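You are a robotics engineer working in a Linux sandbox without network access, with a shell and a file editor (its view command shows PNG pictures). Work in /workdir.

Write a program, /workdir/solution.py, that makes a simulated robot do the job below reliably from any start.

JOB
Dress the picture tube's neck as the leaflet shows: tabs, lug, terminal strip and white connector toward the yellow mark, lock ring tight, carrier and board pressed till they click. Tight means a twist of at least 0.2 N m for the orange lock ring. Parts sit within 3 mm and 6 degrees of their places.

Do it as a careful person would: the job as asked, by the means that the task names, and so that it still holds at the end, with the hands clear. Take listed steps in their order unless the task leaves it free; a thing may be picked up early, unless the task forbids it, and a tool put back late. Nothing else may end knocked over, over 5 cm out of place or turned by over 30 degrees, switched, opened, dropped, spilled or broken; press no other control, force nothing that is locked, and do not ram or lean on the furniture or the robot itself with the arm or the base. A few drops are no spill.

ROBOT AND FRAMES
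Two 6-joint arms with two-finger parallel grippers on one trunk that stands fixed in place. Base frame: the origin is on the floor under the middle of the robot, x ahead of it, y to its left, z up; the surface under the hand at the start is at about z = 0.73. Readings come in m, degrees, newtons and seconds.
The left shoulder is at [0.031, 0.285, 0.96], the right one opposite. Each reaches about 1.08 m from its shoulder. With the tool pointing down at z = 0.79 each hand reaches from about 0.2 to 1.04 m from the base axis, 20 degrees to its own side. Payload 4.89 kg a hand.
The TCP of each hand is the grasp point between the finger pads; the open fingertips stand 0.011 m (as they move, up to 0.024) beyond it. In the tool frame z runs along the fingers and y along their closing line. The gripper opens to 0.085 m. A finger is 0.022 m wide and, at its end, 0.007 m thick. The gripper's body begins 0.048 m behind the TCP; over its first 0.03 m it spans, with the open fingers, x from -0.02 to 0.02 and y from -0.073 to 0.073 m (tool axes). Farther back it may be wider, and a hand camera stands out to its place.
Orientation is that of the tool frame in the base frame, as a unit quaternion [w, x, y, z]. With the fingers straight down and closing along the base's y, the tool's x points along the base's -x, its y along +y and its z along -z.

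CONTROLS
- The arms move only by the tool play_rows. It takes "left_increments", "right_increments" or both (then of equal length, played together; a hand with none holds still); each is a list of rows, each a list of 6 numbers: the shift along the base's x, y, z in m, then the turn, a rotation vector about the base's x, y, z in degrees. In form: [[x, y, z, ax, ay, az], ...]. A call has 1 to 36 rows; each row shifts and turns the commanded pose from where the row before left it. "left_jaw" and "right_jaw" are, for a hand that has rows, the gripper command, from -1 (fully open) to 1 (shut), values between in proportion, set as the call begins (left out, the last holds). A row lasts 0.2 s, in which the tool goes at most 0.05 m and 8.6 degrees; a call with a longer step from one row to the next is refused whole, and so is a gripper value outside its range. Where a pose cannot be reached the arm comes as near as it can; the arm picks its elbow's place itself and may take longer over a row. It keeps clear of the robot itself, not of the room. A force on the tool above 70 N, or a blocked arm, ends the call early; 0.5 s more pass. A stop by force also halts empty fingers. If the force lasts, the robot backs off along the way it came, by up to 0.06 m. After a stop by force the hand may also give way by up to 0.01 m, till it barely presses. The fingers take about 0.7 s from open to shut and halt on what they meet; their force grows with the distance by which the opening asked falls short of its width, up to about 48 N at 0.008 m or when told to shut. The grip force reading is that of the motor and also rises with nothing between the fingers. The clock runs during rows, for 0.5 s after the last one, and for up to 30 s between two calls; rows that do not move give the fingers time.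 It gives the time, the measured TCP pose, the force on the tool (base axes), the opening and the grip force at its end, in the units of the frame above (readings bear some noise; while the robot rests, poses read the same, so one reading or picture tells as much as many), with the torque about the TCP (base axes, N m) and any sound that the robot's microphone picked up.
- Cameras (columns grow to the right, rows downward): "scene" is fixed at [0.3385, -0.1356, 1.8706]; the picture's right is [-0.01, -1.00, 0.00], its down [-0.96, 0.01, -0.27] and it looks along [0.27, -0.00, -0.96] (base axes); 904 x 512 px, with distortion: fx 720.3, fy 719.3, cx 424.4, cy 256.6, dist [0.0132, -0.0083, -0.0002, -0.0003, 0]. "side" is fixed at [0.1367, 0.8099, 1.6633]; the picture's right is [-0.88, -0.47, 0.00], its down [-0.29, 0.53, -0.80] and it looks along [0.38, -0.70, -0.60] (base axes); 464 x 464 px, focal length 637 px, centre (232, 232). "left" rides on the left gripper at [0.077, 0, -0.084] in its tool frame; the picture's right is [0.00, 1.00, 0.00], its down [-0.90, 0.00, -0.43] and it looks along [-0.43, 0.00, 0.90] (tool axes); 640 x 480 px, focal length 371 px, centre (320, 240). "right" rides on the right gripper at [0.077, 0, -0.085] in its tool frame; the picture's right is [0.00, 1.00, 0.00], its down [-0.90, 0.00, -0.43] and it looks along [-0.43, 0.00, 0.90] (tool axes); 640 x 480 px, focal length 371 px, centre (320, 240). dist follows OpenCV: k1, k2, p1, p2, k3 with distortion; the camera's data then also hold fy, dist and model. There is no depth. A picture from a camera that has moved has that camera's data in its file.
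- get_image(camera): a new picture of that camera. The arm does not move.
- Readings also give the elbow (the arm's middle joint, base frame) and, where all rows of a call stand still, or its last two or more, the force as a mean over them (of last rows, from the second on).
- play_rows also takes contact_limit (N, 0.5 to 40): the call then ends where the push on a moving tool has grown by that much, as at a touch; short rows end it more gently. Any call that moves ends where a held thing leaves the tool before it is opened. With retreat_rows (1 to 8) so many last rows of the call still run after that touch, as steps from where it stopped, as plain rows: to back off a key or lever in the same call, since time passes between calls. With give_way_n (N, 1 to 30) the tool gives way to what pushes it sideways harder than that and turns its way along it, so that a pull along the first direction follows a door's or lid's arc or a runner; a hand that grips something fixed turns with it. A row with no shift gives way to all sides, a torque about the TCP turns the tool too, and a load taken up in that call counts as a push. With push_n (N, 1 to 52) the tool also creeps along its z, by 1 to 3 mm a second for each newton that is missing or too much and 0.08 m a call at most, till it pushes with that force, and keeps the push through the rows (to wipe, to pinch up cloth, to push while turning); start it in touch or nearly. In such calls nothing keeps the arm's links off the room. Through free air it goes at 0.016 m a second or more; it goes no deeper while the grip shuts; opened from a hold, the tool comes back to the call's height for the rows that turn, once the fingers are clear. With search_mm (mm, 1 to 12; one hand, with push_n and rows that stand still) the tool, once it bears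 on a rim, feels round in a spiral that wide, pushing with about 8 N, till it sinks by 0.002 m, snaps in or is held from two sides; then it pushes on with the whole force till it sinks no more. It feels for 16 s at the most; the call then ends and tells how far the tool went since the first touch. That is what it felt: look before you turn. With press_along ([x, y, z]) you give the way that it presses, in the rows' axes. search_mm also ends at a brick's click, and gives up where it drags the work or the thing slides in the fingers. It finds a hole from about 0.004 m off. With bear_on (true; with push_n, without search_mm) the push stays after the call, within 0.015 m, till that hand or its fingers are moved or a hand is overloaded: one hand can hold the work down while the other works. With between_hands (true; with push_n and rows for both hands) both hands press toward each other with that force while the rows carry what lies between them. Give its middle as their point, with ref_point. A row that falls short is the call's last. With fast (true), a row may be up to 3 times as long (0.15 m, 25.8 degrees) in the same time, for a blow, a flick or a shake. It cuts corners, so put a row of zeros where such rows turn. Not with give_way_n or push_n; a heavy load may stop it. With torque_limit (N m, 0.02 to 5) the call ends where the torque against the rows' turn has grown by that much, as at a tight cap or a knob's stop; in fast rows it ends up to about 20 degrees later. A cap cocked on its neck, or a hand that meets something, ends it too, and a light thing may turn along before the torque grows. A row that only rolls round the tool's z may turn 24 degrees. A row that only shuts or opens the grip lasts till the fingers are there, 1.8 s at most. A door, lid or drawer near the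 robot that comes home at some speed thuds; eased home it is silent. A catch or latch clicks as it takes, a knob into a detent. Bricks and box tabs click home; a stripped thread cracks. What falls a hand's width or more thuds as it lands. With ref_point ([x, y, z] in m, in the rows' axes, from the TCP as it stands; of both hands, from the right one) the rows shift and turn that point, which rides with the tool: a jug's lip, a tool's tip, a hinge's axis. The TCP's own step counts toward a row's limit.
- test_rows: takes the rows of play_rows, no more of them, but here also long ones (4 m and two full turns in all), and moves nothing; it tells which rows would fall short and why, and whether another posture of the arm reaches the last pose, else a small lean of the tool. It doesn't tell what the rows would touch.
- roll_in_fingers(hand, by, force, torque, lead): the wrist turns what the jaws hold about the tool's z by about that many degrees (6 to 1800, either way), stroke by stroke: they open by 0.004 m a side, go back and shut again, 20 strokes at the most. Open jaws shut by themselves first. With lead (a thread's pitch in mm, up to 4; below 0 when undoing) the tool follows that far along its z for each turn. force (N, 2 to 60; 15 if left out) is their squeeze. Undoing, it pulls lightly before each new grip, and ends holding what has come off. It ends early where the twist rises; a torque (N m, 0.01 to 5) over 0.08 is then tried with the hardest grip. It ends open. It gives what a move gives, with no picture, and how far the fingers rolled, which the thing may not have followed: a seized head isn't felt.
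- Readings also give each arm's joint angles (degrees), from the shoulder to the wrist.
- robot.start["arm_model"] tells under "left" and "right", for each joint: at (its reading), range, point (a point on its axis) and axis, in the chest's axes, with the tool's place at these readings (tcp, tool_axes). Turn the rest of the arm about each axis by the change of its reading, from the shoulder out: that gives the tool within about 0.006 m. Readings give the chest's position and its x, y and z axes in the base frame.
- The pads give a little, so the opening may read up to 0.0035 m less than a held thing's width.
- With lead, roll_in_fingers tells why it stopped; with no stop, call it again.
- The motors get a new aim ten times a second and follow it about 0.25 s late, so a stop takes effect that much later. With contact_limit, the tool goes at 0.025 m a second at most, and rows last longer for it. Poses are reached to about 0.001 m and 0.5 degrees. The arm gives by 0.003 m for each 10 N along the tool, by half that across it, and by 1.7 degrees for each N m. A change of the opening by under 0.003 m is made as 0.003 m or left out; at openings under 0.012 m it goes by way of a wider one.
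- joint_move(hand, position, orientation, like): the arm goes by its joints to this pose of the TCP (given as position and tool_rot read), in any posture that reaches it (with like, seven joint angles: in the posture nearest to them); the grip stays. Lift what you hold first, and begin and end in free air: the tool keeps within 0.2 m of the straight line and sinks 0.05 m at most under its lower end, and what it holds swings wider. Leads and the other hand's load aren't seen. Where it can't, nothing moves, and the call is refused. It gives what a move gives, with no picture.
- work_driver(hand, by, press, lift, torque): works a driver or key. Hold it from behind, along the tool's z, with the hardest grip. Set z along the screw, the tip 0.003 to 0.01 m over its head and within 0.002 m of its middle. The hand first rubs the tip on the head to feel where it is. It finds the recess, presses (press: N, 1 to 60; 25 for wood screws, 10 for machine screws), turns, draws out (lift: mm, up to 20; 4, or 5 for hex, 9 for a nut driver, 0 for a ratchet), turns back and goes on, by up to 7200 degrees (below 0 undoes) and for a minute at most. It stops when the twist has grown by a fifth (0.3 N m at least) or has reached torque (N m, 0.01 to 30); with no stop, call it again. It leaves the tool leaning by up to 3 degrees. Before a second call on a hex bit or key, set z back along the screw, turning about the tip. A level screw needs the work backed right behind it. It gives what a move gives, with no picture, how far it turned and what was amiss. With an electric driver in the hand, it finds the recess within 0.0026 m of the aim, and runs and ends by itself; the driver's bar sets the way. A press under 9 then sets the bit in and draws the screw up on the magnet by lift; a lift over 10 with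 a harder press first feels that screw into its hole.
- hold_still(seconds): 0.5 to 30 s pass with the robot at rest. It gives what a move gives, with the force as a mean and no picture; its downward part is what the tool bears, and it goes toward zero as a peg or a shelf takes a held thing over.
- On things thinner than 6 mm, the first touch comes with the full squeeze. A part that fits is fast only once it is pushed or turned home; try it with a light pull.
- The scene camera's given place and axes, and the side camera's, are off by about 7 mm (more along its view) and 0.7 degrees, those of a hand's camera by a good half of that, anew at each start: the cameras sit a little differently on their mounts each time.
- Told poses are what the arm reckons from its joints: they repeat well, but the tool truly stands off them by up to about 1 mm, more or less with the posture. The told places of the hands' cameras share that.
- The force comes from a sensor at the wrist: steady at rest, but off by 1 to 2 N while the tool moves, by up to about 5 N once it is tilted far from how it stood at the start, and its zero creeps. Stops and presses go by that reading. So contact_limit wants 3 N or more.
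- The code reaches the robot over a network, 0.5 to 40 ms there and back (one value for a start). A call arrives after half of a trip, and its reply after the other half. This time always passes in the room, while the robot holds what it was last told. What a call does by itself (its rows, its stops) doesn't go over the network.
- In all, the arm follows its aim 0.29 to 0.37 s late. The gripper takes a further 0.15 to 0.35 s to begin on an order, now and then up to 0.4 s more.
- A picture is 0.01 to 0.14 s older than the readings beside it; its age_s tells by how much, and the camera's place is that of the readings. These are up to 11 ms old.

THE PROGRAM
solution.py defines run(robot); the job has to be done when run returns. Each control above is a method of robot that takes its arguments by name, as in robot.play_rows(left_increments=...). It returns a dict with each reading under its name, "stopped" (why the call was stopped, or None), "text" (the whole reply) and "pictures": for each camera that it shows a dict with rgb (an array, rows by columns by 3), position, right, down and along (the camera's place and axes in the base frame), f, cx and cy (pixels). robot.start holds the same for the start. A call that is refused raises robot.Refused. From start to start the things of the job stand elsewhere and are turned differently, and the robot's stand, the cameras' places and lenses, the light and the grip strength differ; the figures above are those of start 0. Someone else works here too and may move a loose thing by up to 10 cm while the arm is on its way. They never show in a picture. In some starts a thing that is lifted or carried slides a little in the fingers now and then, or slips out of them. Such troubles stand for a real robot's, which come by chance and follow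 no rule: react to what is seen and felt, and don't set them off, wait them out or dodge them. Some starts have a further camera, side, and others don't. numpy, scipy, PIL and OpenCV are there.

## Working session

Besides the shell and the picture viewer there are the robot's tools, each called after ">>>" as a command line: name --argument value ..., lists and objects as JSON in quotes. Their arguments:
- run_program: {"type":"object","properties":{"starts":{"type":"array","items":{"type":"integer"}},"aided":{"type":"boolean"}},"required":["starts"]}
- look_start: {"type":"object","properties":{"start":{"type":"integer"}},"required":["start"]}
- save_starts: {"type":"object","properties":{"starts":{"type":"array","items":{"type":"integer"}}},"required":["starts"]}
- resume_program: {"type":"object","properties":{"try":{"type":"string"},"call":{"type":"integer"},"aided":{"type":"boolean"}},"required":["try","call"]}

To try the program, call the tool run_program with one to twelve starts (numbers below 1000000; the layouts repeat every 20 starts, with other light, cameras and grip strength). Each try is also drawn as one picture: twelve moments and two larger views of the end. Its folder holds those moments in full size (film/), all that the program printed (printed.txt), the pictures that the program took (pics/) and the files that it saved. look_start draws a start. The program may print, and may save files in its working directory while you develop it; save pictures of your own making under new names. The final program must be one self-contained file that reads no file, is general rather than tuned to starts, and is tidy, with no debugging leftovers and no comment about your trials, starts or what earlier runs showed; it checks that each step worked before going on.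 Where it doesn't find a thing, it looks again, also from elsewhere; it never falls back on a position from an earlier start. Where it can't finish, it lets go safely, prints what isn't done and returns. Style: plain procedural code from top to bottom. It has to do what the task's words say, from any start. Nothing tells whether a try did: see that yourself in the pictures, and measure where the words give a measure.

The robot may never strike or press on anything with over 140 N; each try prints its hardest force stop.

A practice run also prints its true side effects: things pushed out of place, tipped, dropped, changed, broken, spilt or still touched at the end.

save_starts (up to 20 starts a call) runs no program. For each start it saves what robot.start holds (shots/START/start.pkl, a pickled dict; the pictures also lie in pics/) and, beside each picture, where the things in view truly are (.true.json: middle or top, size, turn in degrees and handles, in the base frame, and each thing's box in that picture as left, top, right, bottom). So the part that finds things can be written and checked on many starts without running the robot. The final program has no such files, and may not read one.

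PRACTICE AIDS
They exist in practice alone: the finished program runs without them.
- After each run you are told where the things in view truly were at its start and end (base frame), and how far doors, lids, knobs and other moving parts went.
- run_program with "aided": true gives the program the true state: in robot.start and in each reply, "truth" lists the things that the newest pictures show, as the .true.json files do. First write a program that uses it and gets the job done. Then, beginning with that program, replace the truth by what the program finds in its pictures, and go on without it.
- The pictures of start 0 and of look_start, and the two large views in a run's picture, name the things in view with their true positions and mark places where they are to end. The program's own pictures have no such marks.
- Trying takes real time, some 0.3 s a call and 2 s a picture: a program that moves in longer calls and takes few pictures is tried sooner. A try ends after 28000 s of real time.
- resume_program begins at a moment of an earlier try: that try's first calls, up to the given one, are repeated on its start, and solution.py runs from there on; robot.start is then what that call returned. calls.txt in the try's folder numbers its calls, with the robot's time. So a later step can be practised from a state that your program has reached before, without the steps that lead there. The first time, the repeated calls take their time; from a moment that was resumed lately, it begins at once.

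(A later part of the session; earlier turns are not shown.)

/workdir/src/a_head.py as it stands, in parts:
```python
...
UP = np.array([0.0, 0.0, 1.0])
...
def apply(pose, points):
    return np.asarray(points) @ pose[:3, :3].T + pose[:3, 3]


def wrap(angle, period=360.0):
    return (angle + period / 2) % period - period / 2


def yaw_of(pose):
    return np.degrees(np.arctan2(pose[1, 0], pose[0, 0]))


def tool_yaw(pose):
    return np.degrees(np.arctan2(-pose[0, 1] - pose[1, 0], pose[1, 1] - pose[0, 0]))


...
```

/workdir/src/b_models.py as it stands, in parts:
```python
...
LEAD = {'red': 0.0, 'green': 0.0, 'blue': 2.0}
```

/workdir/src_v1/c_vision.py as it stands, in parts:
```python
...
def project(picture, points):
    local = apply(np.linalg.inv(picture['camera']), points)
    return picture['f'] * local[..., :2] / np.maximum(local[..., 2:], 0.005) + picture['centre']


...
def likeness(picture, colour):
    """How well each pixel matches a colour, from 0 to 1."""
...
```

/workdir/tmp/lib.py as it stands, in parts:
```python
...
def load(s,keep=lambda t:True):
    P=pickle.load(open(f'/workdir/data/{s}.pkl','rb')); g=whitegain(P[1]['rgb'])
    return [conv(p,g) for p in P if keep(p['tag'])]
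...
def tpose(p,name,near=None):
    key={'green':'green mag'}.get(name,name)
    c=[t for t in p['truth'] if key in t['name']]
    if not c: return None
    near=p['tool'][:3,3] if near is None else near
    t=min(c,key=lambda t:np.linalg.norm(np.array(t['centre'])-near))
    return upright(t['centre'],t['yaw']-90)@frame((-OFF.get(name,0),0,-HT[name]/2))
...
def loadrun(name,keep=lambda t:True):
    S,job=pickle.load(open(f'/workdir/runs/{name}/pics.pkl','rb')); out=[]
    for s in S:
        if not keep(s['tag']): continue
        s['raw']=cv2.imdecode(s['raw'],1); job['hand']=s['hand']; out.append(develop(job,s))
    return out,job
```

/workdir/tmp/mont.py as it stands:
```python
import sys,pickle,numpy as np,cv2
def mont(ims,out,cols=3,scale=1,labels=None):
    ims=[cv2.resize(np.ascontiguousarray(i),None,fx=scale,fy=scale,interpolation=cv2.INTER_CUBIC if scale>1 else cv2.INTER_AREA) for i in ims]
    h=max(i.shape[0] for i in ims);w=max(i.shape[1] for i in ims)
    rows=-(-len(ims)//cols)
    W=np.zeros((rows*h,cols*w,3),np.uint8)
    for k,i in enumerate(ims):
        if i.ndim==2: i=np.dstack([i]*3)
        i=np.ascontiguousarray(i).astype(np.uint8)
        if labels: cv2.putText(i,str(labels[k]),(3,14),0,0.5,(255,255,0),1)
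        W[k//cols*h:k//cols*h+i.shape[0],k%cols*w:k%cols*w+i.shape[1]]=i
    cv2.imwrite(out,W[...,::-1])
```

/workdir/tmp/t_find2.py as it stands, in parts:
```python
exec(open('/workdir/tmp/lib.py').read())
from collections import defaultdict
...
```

>>> run_program --starts '[3,12,7,11]' --aided true

```text
start 3: the program ran to its end; ended at 800 s after 539 calls; force stops 0; side effects: none; picture: runs/018_start3/film.png
truly, at the start (base frame, m): black degaussing coil middle [0.825, -0.44, 0.742], turned 162.0 degrees; copper deflection yoke middle [0.76, 0.005, 0.752], turned -20.0 degrees; steel clamp band middle [0.596, 0.03, 0.756], turned -130.0 degrees; red magnet ring middle [0.677, -0.322, 0.754], turned -40.0 degrees; white spacer ring middle [0.599, 0.103, 0.754], turned -90.0 degrees; green magnet ring middle [0.675, 0.024, 0.754], turned -65.0 degrees; white spacer ring middle [0.681, -0.393, 0.754], turned -90.0 degrees; blue magnet ring middle [0.594, -0.313, 0.754], turned -125.0 degrees; black ring carrier middle [0.681, 0.103, 0.771], turned 90.0 degrees; orange lock ring middle [0.599, -0.393, 0.757], turned 90.0 degrees; green neck board middle [0.585, -0.031, 0.74], turned 146.0 degrees; folded teal t-shirt middle [0.533, 0.383, 0.759], turned -89.0 degrees
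truly, at the end (base frame, m): black degaussing coil middle [0.68, -0.145, 0.777], turned 89.0 degrees; copper deflection yoke middle [0.68, -0.144, 0.833], turned -89.0 degrees; steel clamp band middle [0.676, -0.144, 0.849], turned -90.0 degrees; red magnet ring middle [0.673, -0.144, 0.862], turned -90.0 degrees; white spacer ring middle [0.68, -0.145, 0.867], turned -99.0 degrees; green magnet ring middle [0.674, -0.144, 0.872], turned -91.0 degrees; white spacer ring middle [0.68, -0.145, 0.877], turned -96.0 degrees; blue magnet ring middle [0.673, -0.145, 0.882], turned -89.0 degrees; black ring carrier middle [0.68, -0.145, 0.875], turned 82.0 degrees; orange lock ring middle [0.68, -0.145, 0.889], turned 77.0 degrees; green neck board middle [0.68, -0.145, 0.922], turned -90.0 degrees; folded teal t-shirt middle [0.533, 0.383, 0.759], turned -89.0 degrees; folded teal t-shirt middle [0.541, 0.386, 0.739], turned -91.0 degrees

  tabs [-0.8 -1.1  0.1] yaw -24 TRUE [-1, -1, 0] carrier 81 rel 14 z 0.889
  tabs [1.9 1.9 2.6] yaw -21 TRUE [1, 1, 3] carrier 84 rel 14 z 0.889
  brisk False [-0.11  0.12  0.03]
  tabs [-3.2 -3.1 -1.9] yaw -37 TRUE [-3, -3, -2] carrier 79 rel 1 z 0.889
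  tabs [1.8 1.9 3. ] yaw -32 TRUE [1, 1, 3] carrier 84 rel 1 z 0.889
  brisk True [-0.07  0.16 -0.14]
  tabs [1.8 1.1 2.9] yaw -39 TRUE [1, 1, 2] carrier 83 rel -5 z 0.889
  tabs [ 0.2 -0.5  1.8] yaw -40 TRUE [-1, -1, 1] carrier 82 rel -5 z 0.889
  turn lock -0.0 seen [-0.6 -0.1  0.6] belief 0.7 err E[-0.   0.6  1. ] 0.0 tilt 0/0
STEP 10 board call 486 t 735 cpu 60
  inspect board right E[-0.9  0.7  2. ] -0.1 tilt 0/0 [0.69, 0.73] [(0.801, 20), (0.802, -35)]
  plan cost 6.17 0.064 [0.   0.   0.03]
  take board yaw -34 lean 0 off [ 0.5 -0.3  0. ] 
  down board 6.8 [ 1.1  0.4 -1.5]
  press 1 [-1.1 -2.6 16.4] 0.0135 0.9441
  turn board 0.3 seen [-0.4 -0.2  0.7] belief 0.82 err E[-0.   0.6  1. ] 0.5 tilt 0/0
Not done: []
real 789 cpu 61
                                                                                                                                                                                                                                                                                                                                                                                                                                                                                                                                                                                                                                                                                                                                                                                                                                                                                                                                                                                                                                                                                                                                                                                                                                                                                                                                                                                                                                                                                                                                                            .

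start 12: the program ran to its end; ended at 2305 s after 1122 calls; force stops 0; side effects: none; picture: runs/018_start12/film.png
truly, at the start (base frame, m): black degaussing coil middle [0.854, -0.414, 0.742], turned 136.0 degrees; copper deflection yoke middle [0.76, 0.005, 0.752], turned -20.0 degrees; steel clamp band middle [0.596, 0.029, 0.756], turned -130.0 degrees; red magnet ring middle [0.677, -0.322, 0.754], turned -40.0 degrees; white spacer ring middle [0.599, 0.103, 0.754], turned -90.0 degrees; green magnet ring middle [0.675, 0.024, 0.754], turned -65.0 degrees; white spacer ring middle [0.681, -0.393, 0.754], turned -90.0 degrees; blue magnet ring middle [0.594, -0.313, 0.754], turned -125.0 degrees; black ring carrier middle [0.681, 0.103, 0.771], turned 90.0 degrees; orange lock ring middle [0.599, -0.393, 0.757], turned 90.0 degrees; green neck board middle [0.878, 0.164, 0.74], turned 62.0 degrees; folded teal t-shirt middle [0.534, 0.383, 0.759], turned -89.0 degrees; folded teal t-shirt middle [0.541, 0.386, 0.739], turned -91.0 degrees
truly, at the end (base frame, m): black degaussing coil middle [0.681, -0.144, 0.777], turned 91.0 degrees; copper deflection yoke middle [0.68, -0.145, 0.833], turned -90.0 degrees; steel clamp band middle [0.676, -0.145, 0.849], turned -89.0 degrees; red magnet ring middle [0.673, -0.145, 0.863], turned -90.0 degrees; white spacer ring middle [0.68, -0.145, 0.868], turned -100.0 degrees; green magnet ring middle [0.673, -0.144, 0.873], turned -101.0 degrees; white spacer ring middle [0.68, -0.145, 0.878], turned -110.0 degrees; blue magnet ring middle [0.673, -0.143, 0.883], turned -100.0 degrees; black ring carrier middle [0.68, -0.145, 0.876], turned 75.0 degrees; orange lock ring middle [0.68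, -0.145, 0.891], turned 65.0 degrees; green neck board middle [0.878, 0.164, 0.74], turned 62.0 degrees; folded teal t-shirt middle [0.534, 0.383, 0.759], turned -89.0 degrees; folded teal t-shirt middle [0.541, 0.386, 0.739], turned -91.0 degrees
 0.0 seen [ 0.1 -0.   0.7] belief 0.73 err E[-0.3  0.3 -2.1] -0.0 tilt 0/0
  take lock yaw 0 lean 0 off [ 0.1  0.  -0.6] 
  down lock 0.2 [ 0.2 -0.6  1.2]
  stroke -130 False [ 0.4 -0.6  3.6] TRUE [90, 78, 80] carrier 164 rel -9 z 0.891 1051
  stroke -130 False [-0.1 -0.9  3.7] TRUE [180, 168, 169] carrier -106 rel -10 z 0.891 1057
  stroke -130 False [0.1 0.  3.7] TRUE [270, 258, 259] carrier -16 rel -10 z 0.891 1069
  stroke -130 False [ 0.1 -0.6  3.6] TRUE [0, -12, -10] carrier 74 rel -9 z 0.891 1079
  stroke -130 False [-0.1 -1.2  3.6] TRUE [90, 78, 80] carrier 165 rel -10 z 0.891 1091
  stroke -130 False [-0.1 -0.8  3.5] TRUE [181, 169, 170] carrier -105 rel -10 z 0.891 1103
  stroke -130 False [ 0.4 -0.7  0.6] TRUE [-89, 259, 260] carrier -15 rel -9 z 0.891 1109
  stroke -130 False [ 2.9 -0.7  3.2] TRUE [1, -11, -10] carrier 75 rel -10 z 0.891 1115
  turn lock 0.0 seen [-0.  -0.1  0.7] belief 0.73 err E[-0.3  0.3 -2.1] -0.0 tilt 0/0
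Not done: ['lock', 'board']
real 3147 cpu 60
                                                                                                                                                                                                                                                                                                                                                                                                                                                                                                                                                                                                                                                                                                                                                                                                                                                                                                                                                                                                                                                                                                                                                                                                                                                                                                                                                                                                                                                                                                                                                            .

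start 7: the program ran to its end; ended at 802 s after 549 calls; force stops 0; side effects: none; picture: runs/018_start7/film.png
truly, at the start (base frame, m): black degaussing coil middle [0.793, -0.589, 0.735], turned -156.0 degrees; copper deflection yoke middle [0.71, -0.095, 0.752], turned -20.0 degrees; steel clamp band middle [0.546, -0.071, 0.756], turned -130.0 degrees; red magnet ring middle [0.627, -0.422, 0.754], turned -40.0 degrees; white spacer ring middle [0.549, 0.003, 0.754], turned -90.0 degrees; green magnet ring middle [0.625, -0.076, 0.754], turned -65.0 degrees; white spacer ring middle [0.631, -0.493, 0.754], turned -90.0 degrees; blue magnet ring middle [0.544, -0.413, 0.754], turned -125.0 degrees; black ring carrier middle [0.631, 0.003, 0.771], turned 90.0 degrees; orange lock ring middle [0.549, -0.493, 0.757], turned 90.0 degrees; green neck board middle [0.783, 0.06, 0.74], turned -175.0 degrees; folded teal t-shirt middle [0.484, 0.283, 0.759], turned -89.0 degrees; folded teal t-shirt middle [0.491, 0.286, 0.739], turned -91.0 degrees
truly, at the end (base frame, m): black degaussing coil middle [0.631, -0.245, 0.777], turned 92.0 degrees; copper deflection yoke middle [0.63, -0.245, 0.833], turned -91.0 degrees; steel clamp band middle [0.626, -0.245, 0.849], turned -90.0 degrees; red magnet ring middle [0.623, -0.245, 0.862], turned -91.0 degrees; white spacer ring middle [0.63, -0.245, 0.867], turned -87.0 degrees; green magnet ring middle [0.624, -0.245, 0.872], turned -92.0 degrees; white spacer ring middle [0.63, -0.245, 0.877], turned -100.0 degrees; blue magnet ring middle [0.623, -0.245, 0.882], turned -90.0 degrees; black ring carrier middle [0.63, -0.245, 0.875], turned 99.0 degrees; orange lock ring middle [0.63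, -0.245, 0.889], turned 82.0 degrees; green neck board middle [0.63, -0.245, 0.922], turned -90.0 degrees; folded teal t-shirt middle [0.484, 0.283, 0.759], turned -89.0 degrees; folded teal t-shirt middle [0.491, 0.286, 0.739], turned -91.0 degrees
00 rel 5 z 0.889 459
  tabs [ 0.5 -0.2  0.8] yaw -10 TRUE [0, -1, 1] carrier 100 rel 5 z 0.889
  tabs [2.5 1.6 2.9] yaw -8 TRUE [3, 1, 3] carrier 103 rel 5 z 0.889
  brisk False [-0.08 -0.07  0.05]
  tabs [-1.3 -2.7 -0.9] yaw -24 TRUE [-1, -3, -1] carrier 99 rel -7 z 0.889
  tabs [3.2 1.8 3.2] yaw -19 TRUE [3, 2, 3] carrier 103 rel -7 z 0.889
  brisk True [ 0.    0.02 -0.03]
  tabs [ 0.4 -1.  -0. ] yaw -33 TRUE [-1, -2, 0] carrier 99 rel -17 z 0.889
  turn lock 0.0 seen [ 0.4 -0.2  0.6] belief 0.73 err E[-0.3 -0.1  0.4] 0.0 tilt 0/0
STEP 10 board call 482 t 716 cpu 53
  inspect board right E[-0.9  0.2  2.1] 0.1 tilt 0/0 [0.73, 0.72] [(0.802, -30), (0.802, -85)]
  plan cost 0.28 0.064 [ 0.    -0.     0.024]
  take board yaw -85 lean 0 off [-0.1 -0.1 -0.3] 
  down board 3.3 [-0.1  0.   1.1]
  press 0 [-0.5 -1.  20.1] 0.009 0.9387
  press 1 [-6.6 -1.5 33.3] 0.0165 0.9492
  turn board -0.3 seen [ 0.1 -0.2  0.5] belief 0.82 err E[-0.3 -0.1  0.4] -0.3 tilt 0/0
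Not done: []
real 784 cpu 54
                                                                                                                                                                                                                                                                                                                                                                                                                                                                                                                                                                                                                                                                                                                                                                                                                                                                                                                                                                                                                                                                                                                                                                                                                                                                                                                                                                                                                                                                                                                                                            .

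start 11: the program ran to its end; ended at 792 s after 540 calls; force stops 0; side effects: none; picture: runs/018_start11/film.png
truly, at the start (base frame, m): black degaussing coil middle [0.806, -0.499, 0.741], turned 1.0 degrees; copper deflection yoke middle [0.5, -0.128, 0.752], turned -75.0 degrees; steel clamp band middle [0.546, -0.02, 0.756], turned -130.0 degrees; red magnet ring middle [0.627, -0.372, 0.754], turned -40.0 degrees; white spacer ring middle [0.549, 0.053, 0.754], turned -90.0 degrees; green magnet ring middle [0.625, -0.026, 0.754], turned -65.0 degrees; white spacer ring middle [0.631, -0.443, 0.754], turned -90.0 degrees; blue magnet ring middle [0.544, -0.363, 0.754], turned -125.0 degrees; black ring carrier middle [0.631, 0.053, 0.771], turned 90.0 degrees; orange lock ring middle [0.549, -0.443, 0.757], turned 90.0 degrees; green neck board middle [0.751, 0.09, 0.74], turned 122.0 degrees; folded teal t-shirt middle [0.483, 0.333, 0.759], turned -89.0 degrees; folded teal t-shirt middle [0.491, 0.336, 0.739], turned -91.0 degrees
truly, at the end (base frame, m): black degaussing coil middle [0.631, -0.194, 0.777], turned -89.0 degrees; copper deflection yoke middle [0.63, -0.195, 0.833], turned -90.0 degrees; steel clamp band middle [0.627, -0.194, 0.849], turned -92.0 degrees; red magnet ring middle [0.624, -0.194, 0.862], turned -91.0 degrees; white spacer ring middle [0.63, -0.195, 0.867], turned -95.0 degrees; green magnet ring middle [0.624, -0.194, 0.872], turned -92.0 degrees; white spacer ring middle [0.63, -0.195, 0.877], turned -88.0 degrees; blue magnet ring middle [0.624, -0.195, 0.882], turned -89.0 degrees; black ring carrier middle [0.63, -0.195, 0.875], turned 93.0 degrees; orange lock ring middle [0.63,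 -0.195, 0.889], turned 79.0 degrees; green neck board middle [0.63, -0.195, 0.922], turned -90.0 degrees; folded teal t-shirt middle [0.483, 0.333, 0.759], turned -89.0 degrees; folded teal t-shirt middle [0.491, 0.336, 0.739], turned -91.0 degrees
sk False [-0.04 -0.09  0.05]
  tabs [-3.  0.  1.] yaw -23 TRUE [-2, -2, 0] carrier 93 rel 3 z 0.889
  tabs [0.9 1.4 4.9] yaw -20 TRUE [1, 1, 3] carrier 96 rel 3 z 0.889
  brisk False [-0.08 -0.04  0.03]
  tabs [-2.8 -3.9  0.4] yaw -35 TRUE [-4, -4, -2] carrier 91 rel -7 z 0.889
  tabs [0.3 3.2 1.6] yaw -32 TRUE [0, 0, 2] carrier 95 rel -7 z 0.889
  brisk True [ 0.   -0.03 -0.19]
  tabs [-1.4 -1.9  2.6] yaw -41 TRUE [-2, -2, 0] carrier 92 rel -14 z 0.889
  turn lock -0.0 seen [0.2 0.2 0.2] belief 0.67 err E[-0.3  0.2  0.2] 0.0 tilt 0/0
STEP 10 board call 486 t 718 cpu 56
  inspect board right E[-0.1 -0.   1.8] 0.1 tilt 0/0 [0.67, 0.7] [(0.803, -113), (0.803, -58)]
  plan cost 2.99 0.064 [0.    0.    0.024]
  take board yaw -58 lean 0 off [ 0.6  0.2 -0. ] 
  down board 3.1 [-0.2  0.7  0.6]
  press 0 [-2.8 -2.3 21.7] 0.0105 0.9383
  press 1 [-6.8 -1.6 26.9] 0.0135 0.9488
  turn board -0.3 seen [ 0.8  0.1 -1. ] belief 0.82 err E[-0.3  0.2  0.2] -0.2 tilt 0/0
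Not done: []
real 767 cpu 57
                                                                                                                                                                                                                                                                                                                                                                                                                                                                                                                                                                                                                                                                                                                                                                                                                                                                                                                                                                                                                                                                                                                                                                                                                                                                                                                                                                                                                                                                                                                                                            .
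```

```bash
cd /workdir; ls src; sed -n '/STEP 3/,/STEP 4/p' runs/018_start12/printed.txt | cut -c1-150; sed -n '/STEP 8/,$p' runs/018_start12/printed.txt | head -34 | cut -c1-150
```

```text
a_head.py
b_models.py
c_vision.py
d_hand.py
e_motion.py
f_scene.py
g_plan.py
h_steps.py
STEP 3 carrier call 129 t 220 cpu 51
  inspect carrier right E[-0.2 -0.1  0.7] 0.0 tilt 0/0 [0.46, 0.65] [(0.838, 54), (0.838, -1)]
  plan cost 0.01 0.043 [-0.    0.    0.03]
  take carrier yaw 3 lean 0 off [-0.7  0.   0.2] 
  down carrier 2.2 [-0.4 -0.8  0.7]
  press 1 [-4.  -1.9 18. ] 0.009 0.8863
  turn carrier -0.0 seen [-0.3 -0.3  1.3] belief 0.55 err E[-0.3  0.3 -0.6] 0.0 tilt 0/0
STEP 4 red call 173 t 278 cpu 51
STEP 8 blue call 308 t 457 cpu 54
  inspect blue right E[-0.7 -0.   1. ] 0.0 tilt 0/0 [0.77, 0.79] [(0.806, 20), (0.806, -35)]
  plan cost 0.12 0.057 [ 0.    -0.     0.021]
  take blue yaw -35 lean 0 off [0.5 0.2 0.3] 
  turn blue -0.6 seen [-0.1 -0.4 -0.1] belief 0.71 err E[-0.   0.6  0.6] -0.7 tilt 0/0
  turn blue 0.6 seen [ 0.1 -0.2 -0.8] belief 0.66 err E[-0.5  0.2  1.1] -0.1 tilt 1/0
  down blue 1.4 [-0.4 -0.6  0.6]
  turn blue -0.0 seen [-0.6  0.4  1.2] belief 0.75 err E[ 0.1  0.1 -0.6] 0.0 tilt 0/0
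STEP 9 lock call 344 t 502 cpu 54
  inspect lock right E[-0.1 -0.1  0.2] 0.0 tilt 0/0 [0.68, 0.72] [(0.811, 54), (0.811, 0)]
  plan cost 0.02 0.06 [-0.     0.     0.024]
  take lock yaw 5 lean 0 off [ 0.1 -0.3  0. ] 
  down lock 5.5 [-0.7 -1.1  0.4]
  stroke -130 False [-2.  -0.5 -0.3] TRUE [12, 0, 2] carrier 86 rel 90 z 0.893 371
  stroke -130 False [ 3.5 -1.2  0.4] TRUE [12, 0, 2] carrier 86 rel -179 z 0.892 379
  stroke -130 False [ 2.4  2.2 -0.5] TRUE [12, 0, 2] carrier 86 rel -88 z 0.891 391
  stroke -121 True [-0.2 -1.2 -0.3] TRUE [11, -1, 0] carrier 85 rel 13 z 0.889 403
  tabs [26.4 -1.5  0.3] yaw -10 TRUE [11, -1, 0] carrier 85 rel 13 z 0.889
  tabs [ 17.4 -10.8  -9.2] yaw -19 TRUE [1, -11, -9] carrier 76 rel 12 z 0.889
  brisk False [ 0.1  -0.05  0.05]
  tabs [ -2.  -15.5 -12.7] yaw -36 TRUE [-3, -15, -14] carrier 72 rel 0 z 0.889
  tabs [ 8.3 -4.7 -2.4] yaw -25 TRUE [8, -4, -3] carrier 82 rel 0 z 0.889
  brisk True [ 0.1  -0.06 -0.04]
  tabs [ 7.  -8.4 -6.1] yaw -39 TRUE [4, -8, -7] carrier 78 rel -10 z 0.889
  turn lock -0.0 seen [ 0.1 -0.1  0.1] belief 0.73 err E[-0.3  0.3 -0.1] 0.0 tilt 0/0
  take lock yaw 0 lean 0 off [ 0.3 -0.2  0.6] 
   >> 436 ['heard: pop']
  down lock 1.4 [-0.9 -0.5  1.1]
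  stroke -130 False [-0.6 -0.3  2.5] TRUE [94, 82, 83] carrier 168 rel -10 z 0.891 445
  stroke -130 False [-0.5 -0.4  2.3] TRUE [183, 171, 173] carrier -102 rel -10 z 0.891 451
  stroke -130 False [-0.3 -0.3  2.5] TRUE [-86, 262, 264] carrier -11 rel -10 z 0.891 463
  stroke -130 False [-0.9 -0.3  2.4] TRUE [4, -8, -7] carrier 78 rel -10 z 0.891 475
  stroke -130 False [-1.  -1.3  3.2] TRUE [93, 81, 82] carrier 168 rel -11 z 0.891 481
  stroke -130 False [-1.5 -0.6  2.7] TRUE [182, 170, 172] carrier -103 rel -11 z 0.891 493
```

```bash
cd /workdir && for s in 3 7 11; do echo == $s; grep -E "^tube|loose|coil|SNAG|>>|stroke|press" runs/018_start$s/printed.txt | cut -c1-150; done
```

```text
== 3
  loose []
tube [ 0.68   -0.1444  0.7305] [-0.   0.4  0.3] -179.9 leaflet [ 0.799 -0.099] [ 0.516 -0.594  0.994  0.204] 0.51 0.51
STEP 0 coil call 30 t 37 cpu 41
  inspect coil right E[-0.   0.6  1.5] 0.2 tilt 6/6 [0.53, 0.55] [(0.888, 4), (0.889, 59)]
  take coil yaw 42 lean 1 off [-0.2  0.5  0. ] 
  coil down 0.0039 [ 0.7  1.8 -0.1]
  coil lies [-0.3  2.7  0.9] -0.9 0.4 belief 0.46 E[-0.3  0.4  1.4] 0.3 tilt 0/0
  coil lies [-0.5 -0.3  0.8] -1.0 0.3 belief 0.48 E[-0.5  0.3  1.3] 0.2 tilt 0/0
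  SNAG carrier 0.0543 [0. 0. 0.] [ 0.1 -0.1] [-0.5  1.1 -0.3] [-0.18 -0.08 -0.02] 190
  press 1 [-4.  -1.6 17.5] 0.009 0.8872
  stroke -130 False [ 0.3  0.4 -1.2] TRUE [1, 1, 2] carrier 83 rel 100 z 0.893 421
  stroke -130 False [-0.9  0.8 -0.6] TRUE [1, 1, 2] carrier 83 rel -170 z 0.892 433
  stroke -130 False [ 1.   0.  -0.5] TRUE [1, 1, 2] carrier 83 rel -79 z 0.891 445
  stroke -115 True [ 1.2  0.9 -0.8] TRUE [0, 0, 1] carrier 83 rel 26 z 0.889 457
  press 1 [-1.1 -2.6 16.4] 0.0135 0.9441
== 7
  loose []
tube [ 0.6297 -0.2451  0.7299] [-0.1  0.3  0.3] 180.0 leaflet [ 0.75  -0.199] [ 0.466 -0.694  0.942  0.104] 0.52 0.49
STEP 0 coil call 30 t 37 cpu 41
  inspect coil right E[-0.1  0.1  0.9] 0.5 tilt 1/0 [0.56, 0.25] [(0.88, -9), (0.88, 101)]
  take coil yaw 101 lean 25 off [-0.2  0.4  0.1] 
  coil down 0.0041 [-0.6  0.7  0.3]
  coil lies [ 1.  -3.2  1.5] 3.1 0.1 belief 0.49 E[-0.3 -0.3  1.4] 0.1 tilt 0/0
  coil lies [ 1.1 -0.5  1.4] 2.4 0.5 belief 0.5 E[-0.2 -0.6  1.3] 0.3 tilt 1/0
  SNAG carrier 0.0534 [0. 0. 0.] [-0.3  0.2] [ 0.7  0.3 -0.8] [-0.04  0.06  0.01] 193
  press 1 [-5.1 -1.5 25.2] 0.012 0.8858
  stroke -130 False [ 0.5  0.2 -0.5] TRUE [1, 0, 2] carrier 101 rel 82 z 0.893 428
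  stroke -130 False [ 2.4 -2.5 -0.2] TRUE [1, 0, 2] carrier 101 rel 173 z 0.892 440
  stroke -130 False [ 0.1  0.4 -0.2] TRUE [1, 0, 2] carrier 101 rel -97 z 0.891 447
  stroke -119 True [ 0.7  0.  -0.4] TRUE [0, -1, 0] carrier 100 rel 5 z 0.889 459
  press 0 [-0.5 -1.  20.1] 0.009 0.9387
  press 1 [-6.6 -1.5 33.3] 0.0165 0.9492
== 11
  loose [('yoke', 0.39), ('carrier', 0.36)]
tube [ 0.6297 -0.1948  0.7297] [0.1 0.  0.8] -179.9 leaflet [ 0.725 -0.179] [ 0.464 -0.644  0.942  0.154] 0.47 0.47
STEP 0 coil call 30 t 36 cpu 38
  inspect coil right E[-0.9  0.6  0.8] -0.5 tilt 6/5 [0.46, 0.44] [(0.886, 7), (0.887, -73)]
  take coil yaw 77 lean 1 off [ 0.6  0.4 -0.1] 
  coil down 0.0063 [0.2 0.9 0.4]
  coil lies [1.  1.5 0.1] 0.9 0.7 belief 0.42 E[-0.3 -0.4 -0.2] -0.0 tilt 1/0
  coil lies [0.9 0.9 0.5] 0.8 0.6 belief 0.42 E[-0.4  0.   0.2] -0.1 tilt 1/0
  SNAG yoke 0.0377 [0. 0. 0.] [-0.  -0.2] [-0.2 -0.2 -1.2] [ 0.03 -0.06 -0.01] 103
  press 1 [-6.1 -0.6 27.8] 0.015 0.8832
  stroke -130 False [-1.   0.1  0.1] TRUE [0, 0, 2] carrier 94 rel 90 z 0.893 430
  stroke -130 False [-0.1  0.8 -0.2] TRUE [0, 0, 2] carrier 94 rel -180 z 0.892 436
  stroke -130 False [ 1.5 -1.3  0.3] TRUE [0, 0, 2] carrier 94 rel -89 z 0.891 448
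  stroke -115 True [0.2 0.7 0.3] TRUE [-1, -1, 1] carrier 93 rel 16 z 0.889 459
  press 0 [-2.8 -2.3 21.7] 0.0105 0.9383
  press 1 [-6.8 -1.6 26.9] 0.0135 0.9488
```

```bash
cd /workdir && sed -n '/STEP 4/,/STEP 8/p' runs/018_start12/printed.txt | cut -c1-130; python - <<'E'
import pickle
S,job=pickle.load(open('/workdir/runs/018_start12/pics.pkl','rb'))
last=None
for s in S[:70]:
    r=[t for t in s['truth'] if 'red' in t['name']]
    if r and r[0]['yaw']!=last: last=r[0]['yaw']; print(s['n'],s['call'],s['tag'],r[0]['centre'],last)
E
```

```text
STEP 4 red call 173 t 278 cpu 51
  inspect red right E[-0.3  0.   0.6] -0.1 tilt 0/0 [0.75, 0.75] [(0.807, -5), (0.807, 50)]
  plan cost 0.17 0.057 [ 0.    -0.     0.021]
  take red yaw 50 lean 0 off [ 0.1  0.  -0.7] 
  turn red -0.5 seen [-0.4 -0.   0.1] belief 0.71 err E[0.3 0.1 0.4] -0.2 tilt 0/0
  turn red 0.4 seen [-0.3 -0.2 -0.4] belief 0.56 err E[-0.5  0.5  0.1] 0.2 tilt 0/0
  down red 1.0 [-0.3 -1.2  0.5]
  turn red 0.1 seen [-0.4 -0.5  3.3] belief 0.66 err E[-0.9  0.3 -0.6] 0.1 tilt 0/0
STEP 5 spacer call 202 t 316 cpu 52
  inspect spacer right E[-0.4  0.2  0.5] 0.0 tilt 0/0 [0.77, 0.7] [(0.808, -51), (0.808, 3)]
  plan cost 0.0 0.055 [-0.     0.     0.022]
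  take spacer yaw -1 lean 0 off [ 0.1 -0.2  0.6] 
  down spacer 1.4 [-0.6 -1.2  1. ]
  turn spacer -0.0 seen [-0.8 -0.3  2.5] belief 0.7 err E[-0.3  0.3 -0.6] 0.0 tilt 0/0
STEP 6 green call 238 t 365 cpu 53
  inspect green right E[-0.3  0.3  0.1] -0.1 tilt 0/0 [0.67, 0.67] [(0.805, -31), (0.804, 24)]
  plan cost 0.08 0.057 [ 0.    -0.     0.021]
  take green yaw 25 lean 0 off [-0.2  0.2 -0.7] 
  turn green 0.1 seen [-0.6  0.   1.1] belief 0.68 err E[ 0.2  0.2 -0.4] 0.1 tilt 0/0
  turn green 0.0 seen [ 0.6  0.2 -0.5] belief 0.61 err E[-0.5  0.1  0.3] 0.1 tilt 0/0
  down green 0.3 [-0.1 -1.5  0.9]
  turn green -0.3 seen [-0.4 -0.   1.1] belief 0.73 err E[ 0.1  0.3 -0.6] -0.2 tilt 0/0
STEP 7 spacer call 275 t 412 cpu 53
  inspect spacer right E[-0.1 -0.  -0.2] -0.0 tilt 0/0 [0.69, 0.72] [(0.807, 50), (0.807, -6)]
  plan cost 0.03 0.055 [-0.     0.     0.022]
  take spacer yaw 7 lean 0 off [-0.  -0.1 -0.1] 
  down spacer 2.0 [-0.3 -0.7  0.8]
  turn spacer 0.0 seen [-0.7  0.   1.9] belief 0.73 err E[-0.3  0.3 -0.6] -0.0 tilt 0/0
STEP 8 blue call 308 t 457 cpu 54
0 1  survey/survey [0.677, -0.322, 0.754] -40.0
33 194 red correct_turn/measure_turn [0.673, -0.145, 0.944] -90.0
38 238 spacer dress/measure_turn [0.673, -0.146, 0.862] -78.0
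57 403 lock dress/tighten [0.673, -0.146, 0.862] -79.0
59 415 lock trim_tabs/tab_turns [0.673, -0.145, 0.862] -89.0
60 417 lock trim_tabs/tab_turns [0.673, -0.145, 0.862] -93.0
61 419 lock trim_tabs/tab_turns [0.673, -0.146, 0.862] -82.0
62 421 lock trim_tabs/tab_turns [0.673, -0.145, 0.862] -86.0
64 445 lock dress/tighten [0.681, -0.152, 0.863] 4.0
65 451 lock dress/tighten [0.687, -0.144, 0.863] 93.0
66 463 lock dress/tighten [0.679, -0.138, 0.863] -176.0
67 475 lock dress/tighten [0.673, -0.145, 0.863] -86.0
68 481 lock dress/tighten [0.68, -0.152, 0.863] 3.0
69 493 lock dress/tighten [0.687, -0.145, 0.863] 92.0
```

```bash
cd /workdir && cat > tmp/t1.py <<'E'
exec(open('/workdir/tmp/lib.py').read())
def tab_turns2(job, picture, parts):
    angles = np.arange(-45, 45.1, 0.25)
    arc = np.c_[np.cos(np.radians(angles)), np.sin(np.radians(angles)), 0 * angles]
    turns=[];q=[]
    for part in parts:
        points = apply(job['tube'], [radius * arc + (part['seat'] + 0.0025) * UP for radius in np.linspace(0.0315, 0.033, 4)])
        seen = cv2.remap(likeness(picture, part['name']), project(picture, points).astype(np.float32), None, cv2.INTER_LINEAR).mean(0)
        c=np.convolve(seen, np.ones(53)/53, 'same')
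        near = np.abs(angles - angles[c.argmax()]) < 10
        turns.append(np.average(angles[near], weights=seen[near] + 1e-6)); q.append(c.max())
    return np.array(turns),np.array(q)
for r in ('018_start3','018_start7','018_start11','018_start12'):
    P,job=loadrun(r,lambda t:'tab_turns' in t or 'dress/measure' in t and t.split()[0] in('red','spacer','green','blue','lock'))
    E=[]
    for p in P:
        if p['call']>440 and r.endswith('12'): continue
        parts=[x for x in job['parts'] if x['name'] in LEAD and tpose(p,x['name']) is not None and tpose(p,x['name'])[2,3]>.85]
        t,q=tab_turns2(job,p,parts)
        T=np.array([wrap(yaw_of(tpose(p,x['name']))-180) for x in parts])
        E.append('%d:%s%s'%(round(tool_yaw(p['tool'])),(t-T).round(1).tolist(),'' if q.min()>.6 else q.round(1)))
    print(r,' '.join(E).replace(', ',','))
E
python tmp/t1.py
```

```text
018_start3 0:[-0.6] 0:[-0.7] 0:[-0.9,-0.6][0.5 1. ] 0:[-1.1,-1.1][0.5 1. ] 0:[-1.4,-3.1,-0.9][0.5 0.3 1. ] -10:[-1.3,-1.0,-0.6] -8:[-1.2,-1.0,-0.4] -24:[-2.1,-1.8,-0.6] -21:[-0.8,-0.6,-0.2] -37:[-2.6,-2.8,-0.2] -32:[-1.2,-1.6,-0.2] -39:[-2.8,-3.2,0.8][0.6 0.6 1. ] -40:[-2.2,-2.7,0.1] 0:[-1.0,-1.4,-0.9][0.5 0.3 1. ]
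018_start7 0:[-0.1] 0:[0.1] 0:[-0.1,-0.6] 0:[0.2,-0.2] 0:[0.5,0.0,-0.1] -10:[0.6,0.5,-0.4] -8:[-0.2,0.6,-0.3] -24:[-0.2,1.7,0.3] -19:[0.6,1.1,0.7] -33:[1.1,1.4,0.3] 0:[0.7,-0.9,-0.4][1.  0.6 1. ]
018_start11 0:[-0.9] 0:[-1.1] 0:[-0.5,-1.3][0.6 0.6] 0:[-1.5,-2.0][0.6 0.6] 0:[-1.1,-3.8,1.2][0.7 0.2 1. ] -10:[-1.5,-0.2,-0.3] -7:[-0.3,1.1,1.2] -23:[-0.3,-0.3,1.4] -20:[-0.2,0.2,1.5][0.8 0.6 1. ] -35:[-0.2,0.4,1.8][0.8 0.5 1. ] -32:[-0.1,0.3,1.5][0.8 0.6 1. ] -41:[-1.3,-0.9,1.8][0.8 0.6 1. ] 0:[-1.5,-3.0,0.0][0.6 0.3 1. ]
018_start12 0:[1.0] 0:[0.7] 0:[1.7,-0.5] 0:[2.1,-0.1] 0:[1.4,-1.3,-0.7][0.9 0.5 1. ] -10:[0.6,-0.1,0.2] -19:[1.4,0.9,-0.2] -36:[1.5,-0.0,1.2] -25:[1.3,-0.6,0.7] -39:[2.5,-1.2,1.2] 0:[0.8,-0.8,-1.1][0.9 0.3 1. ]
```

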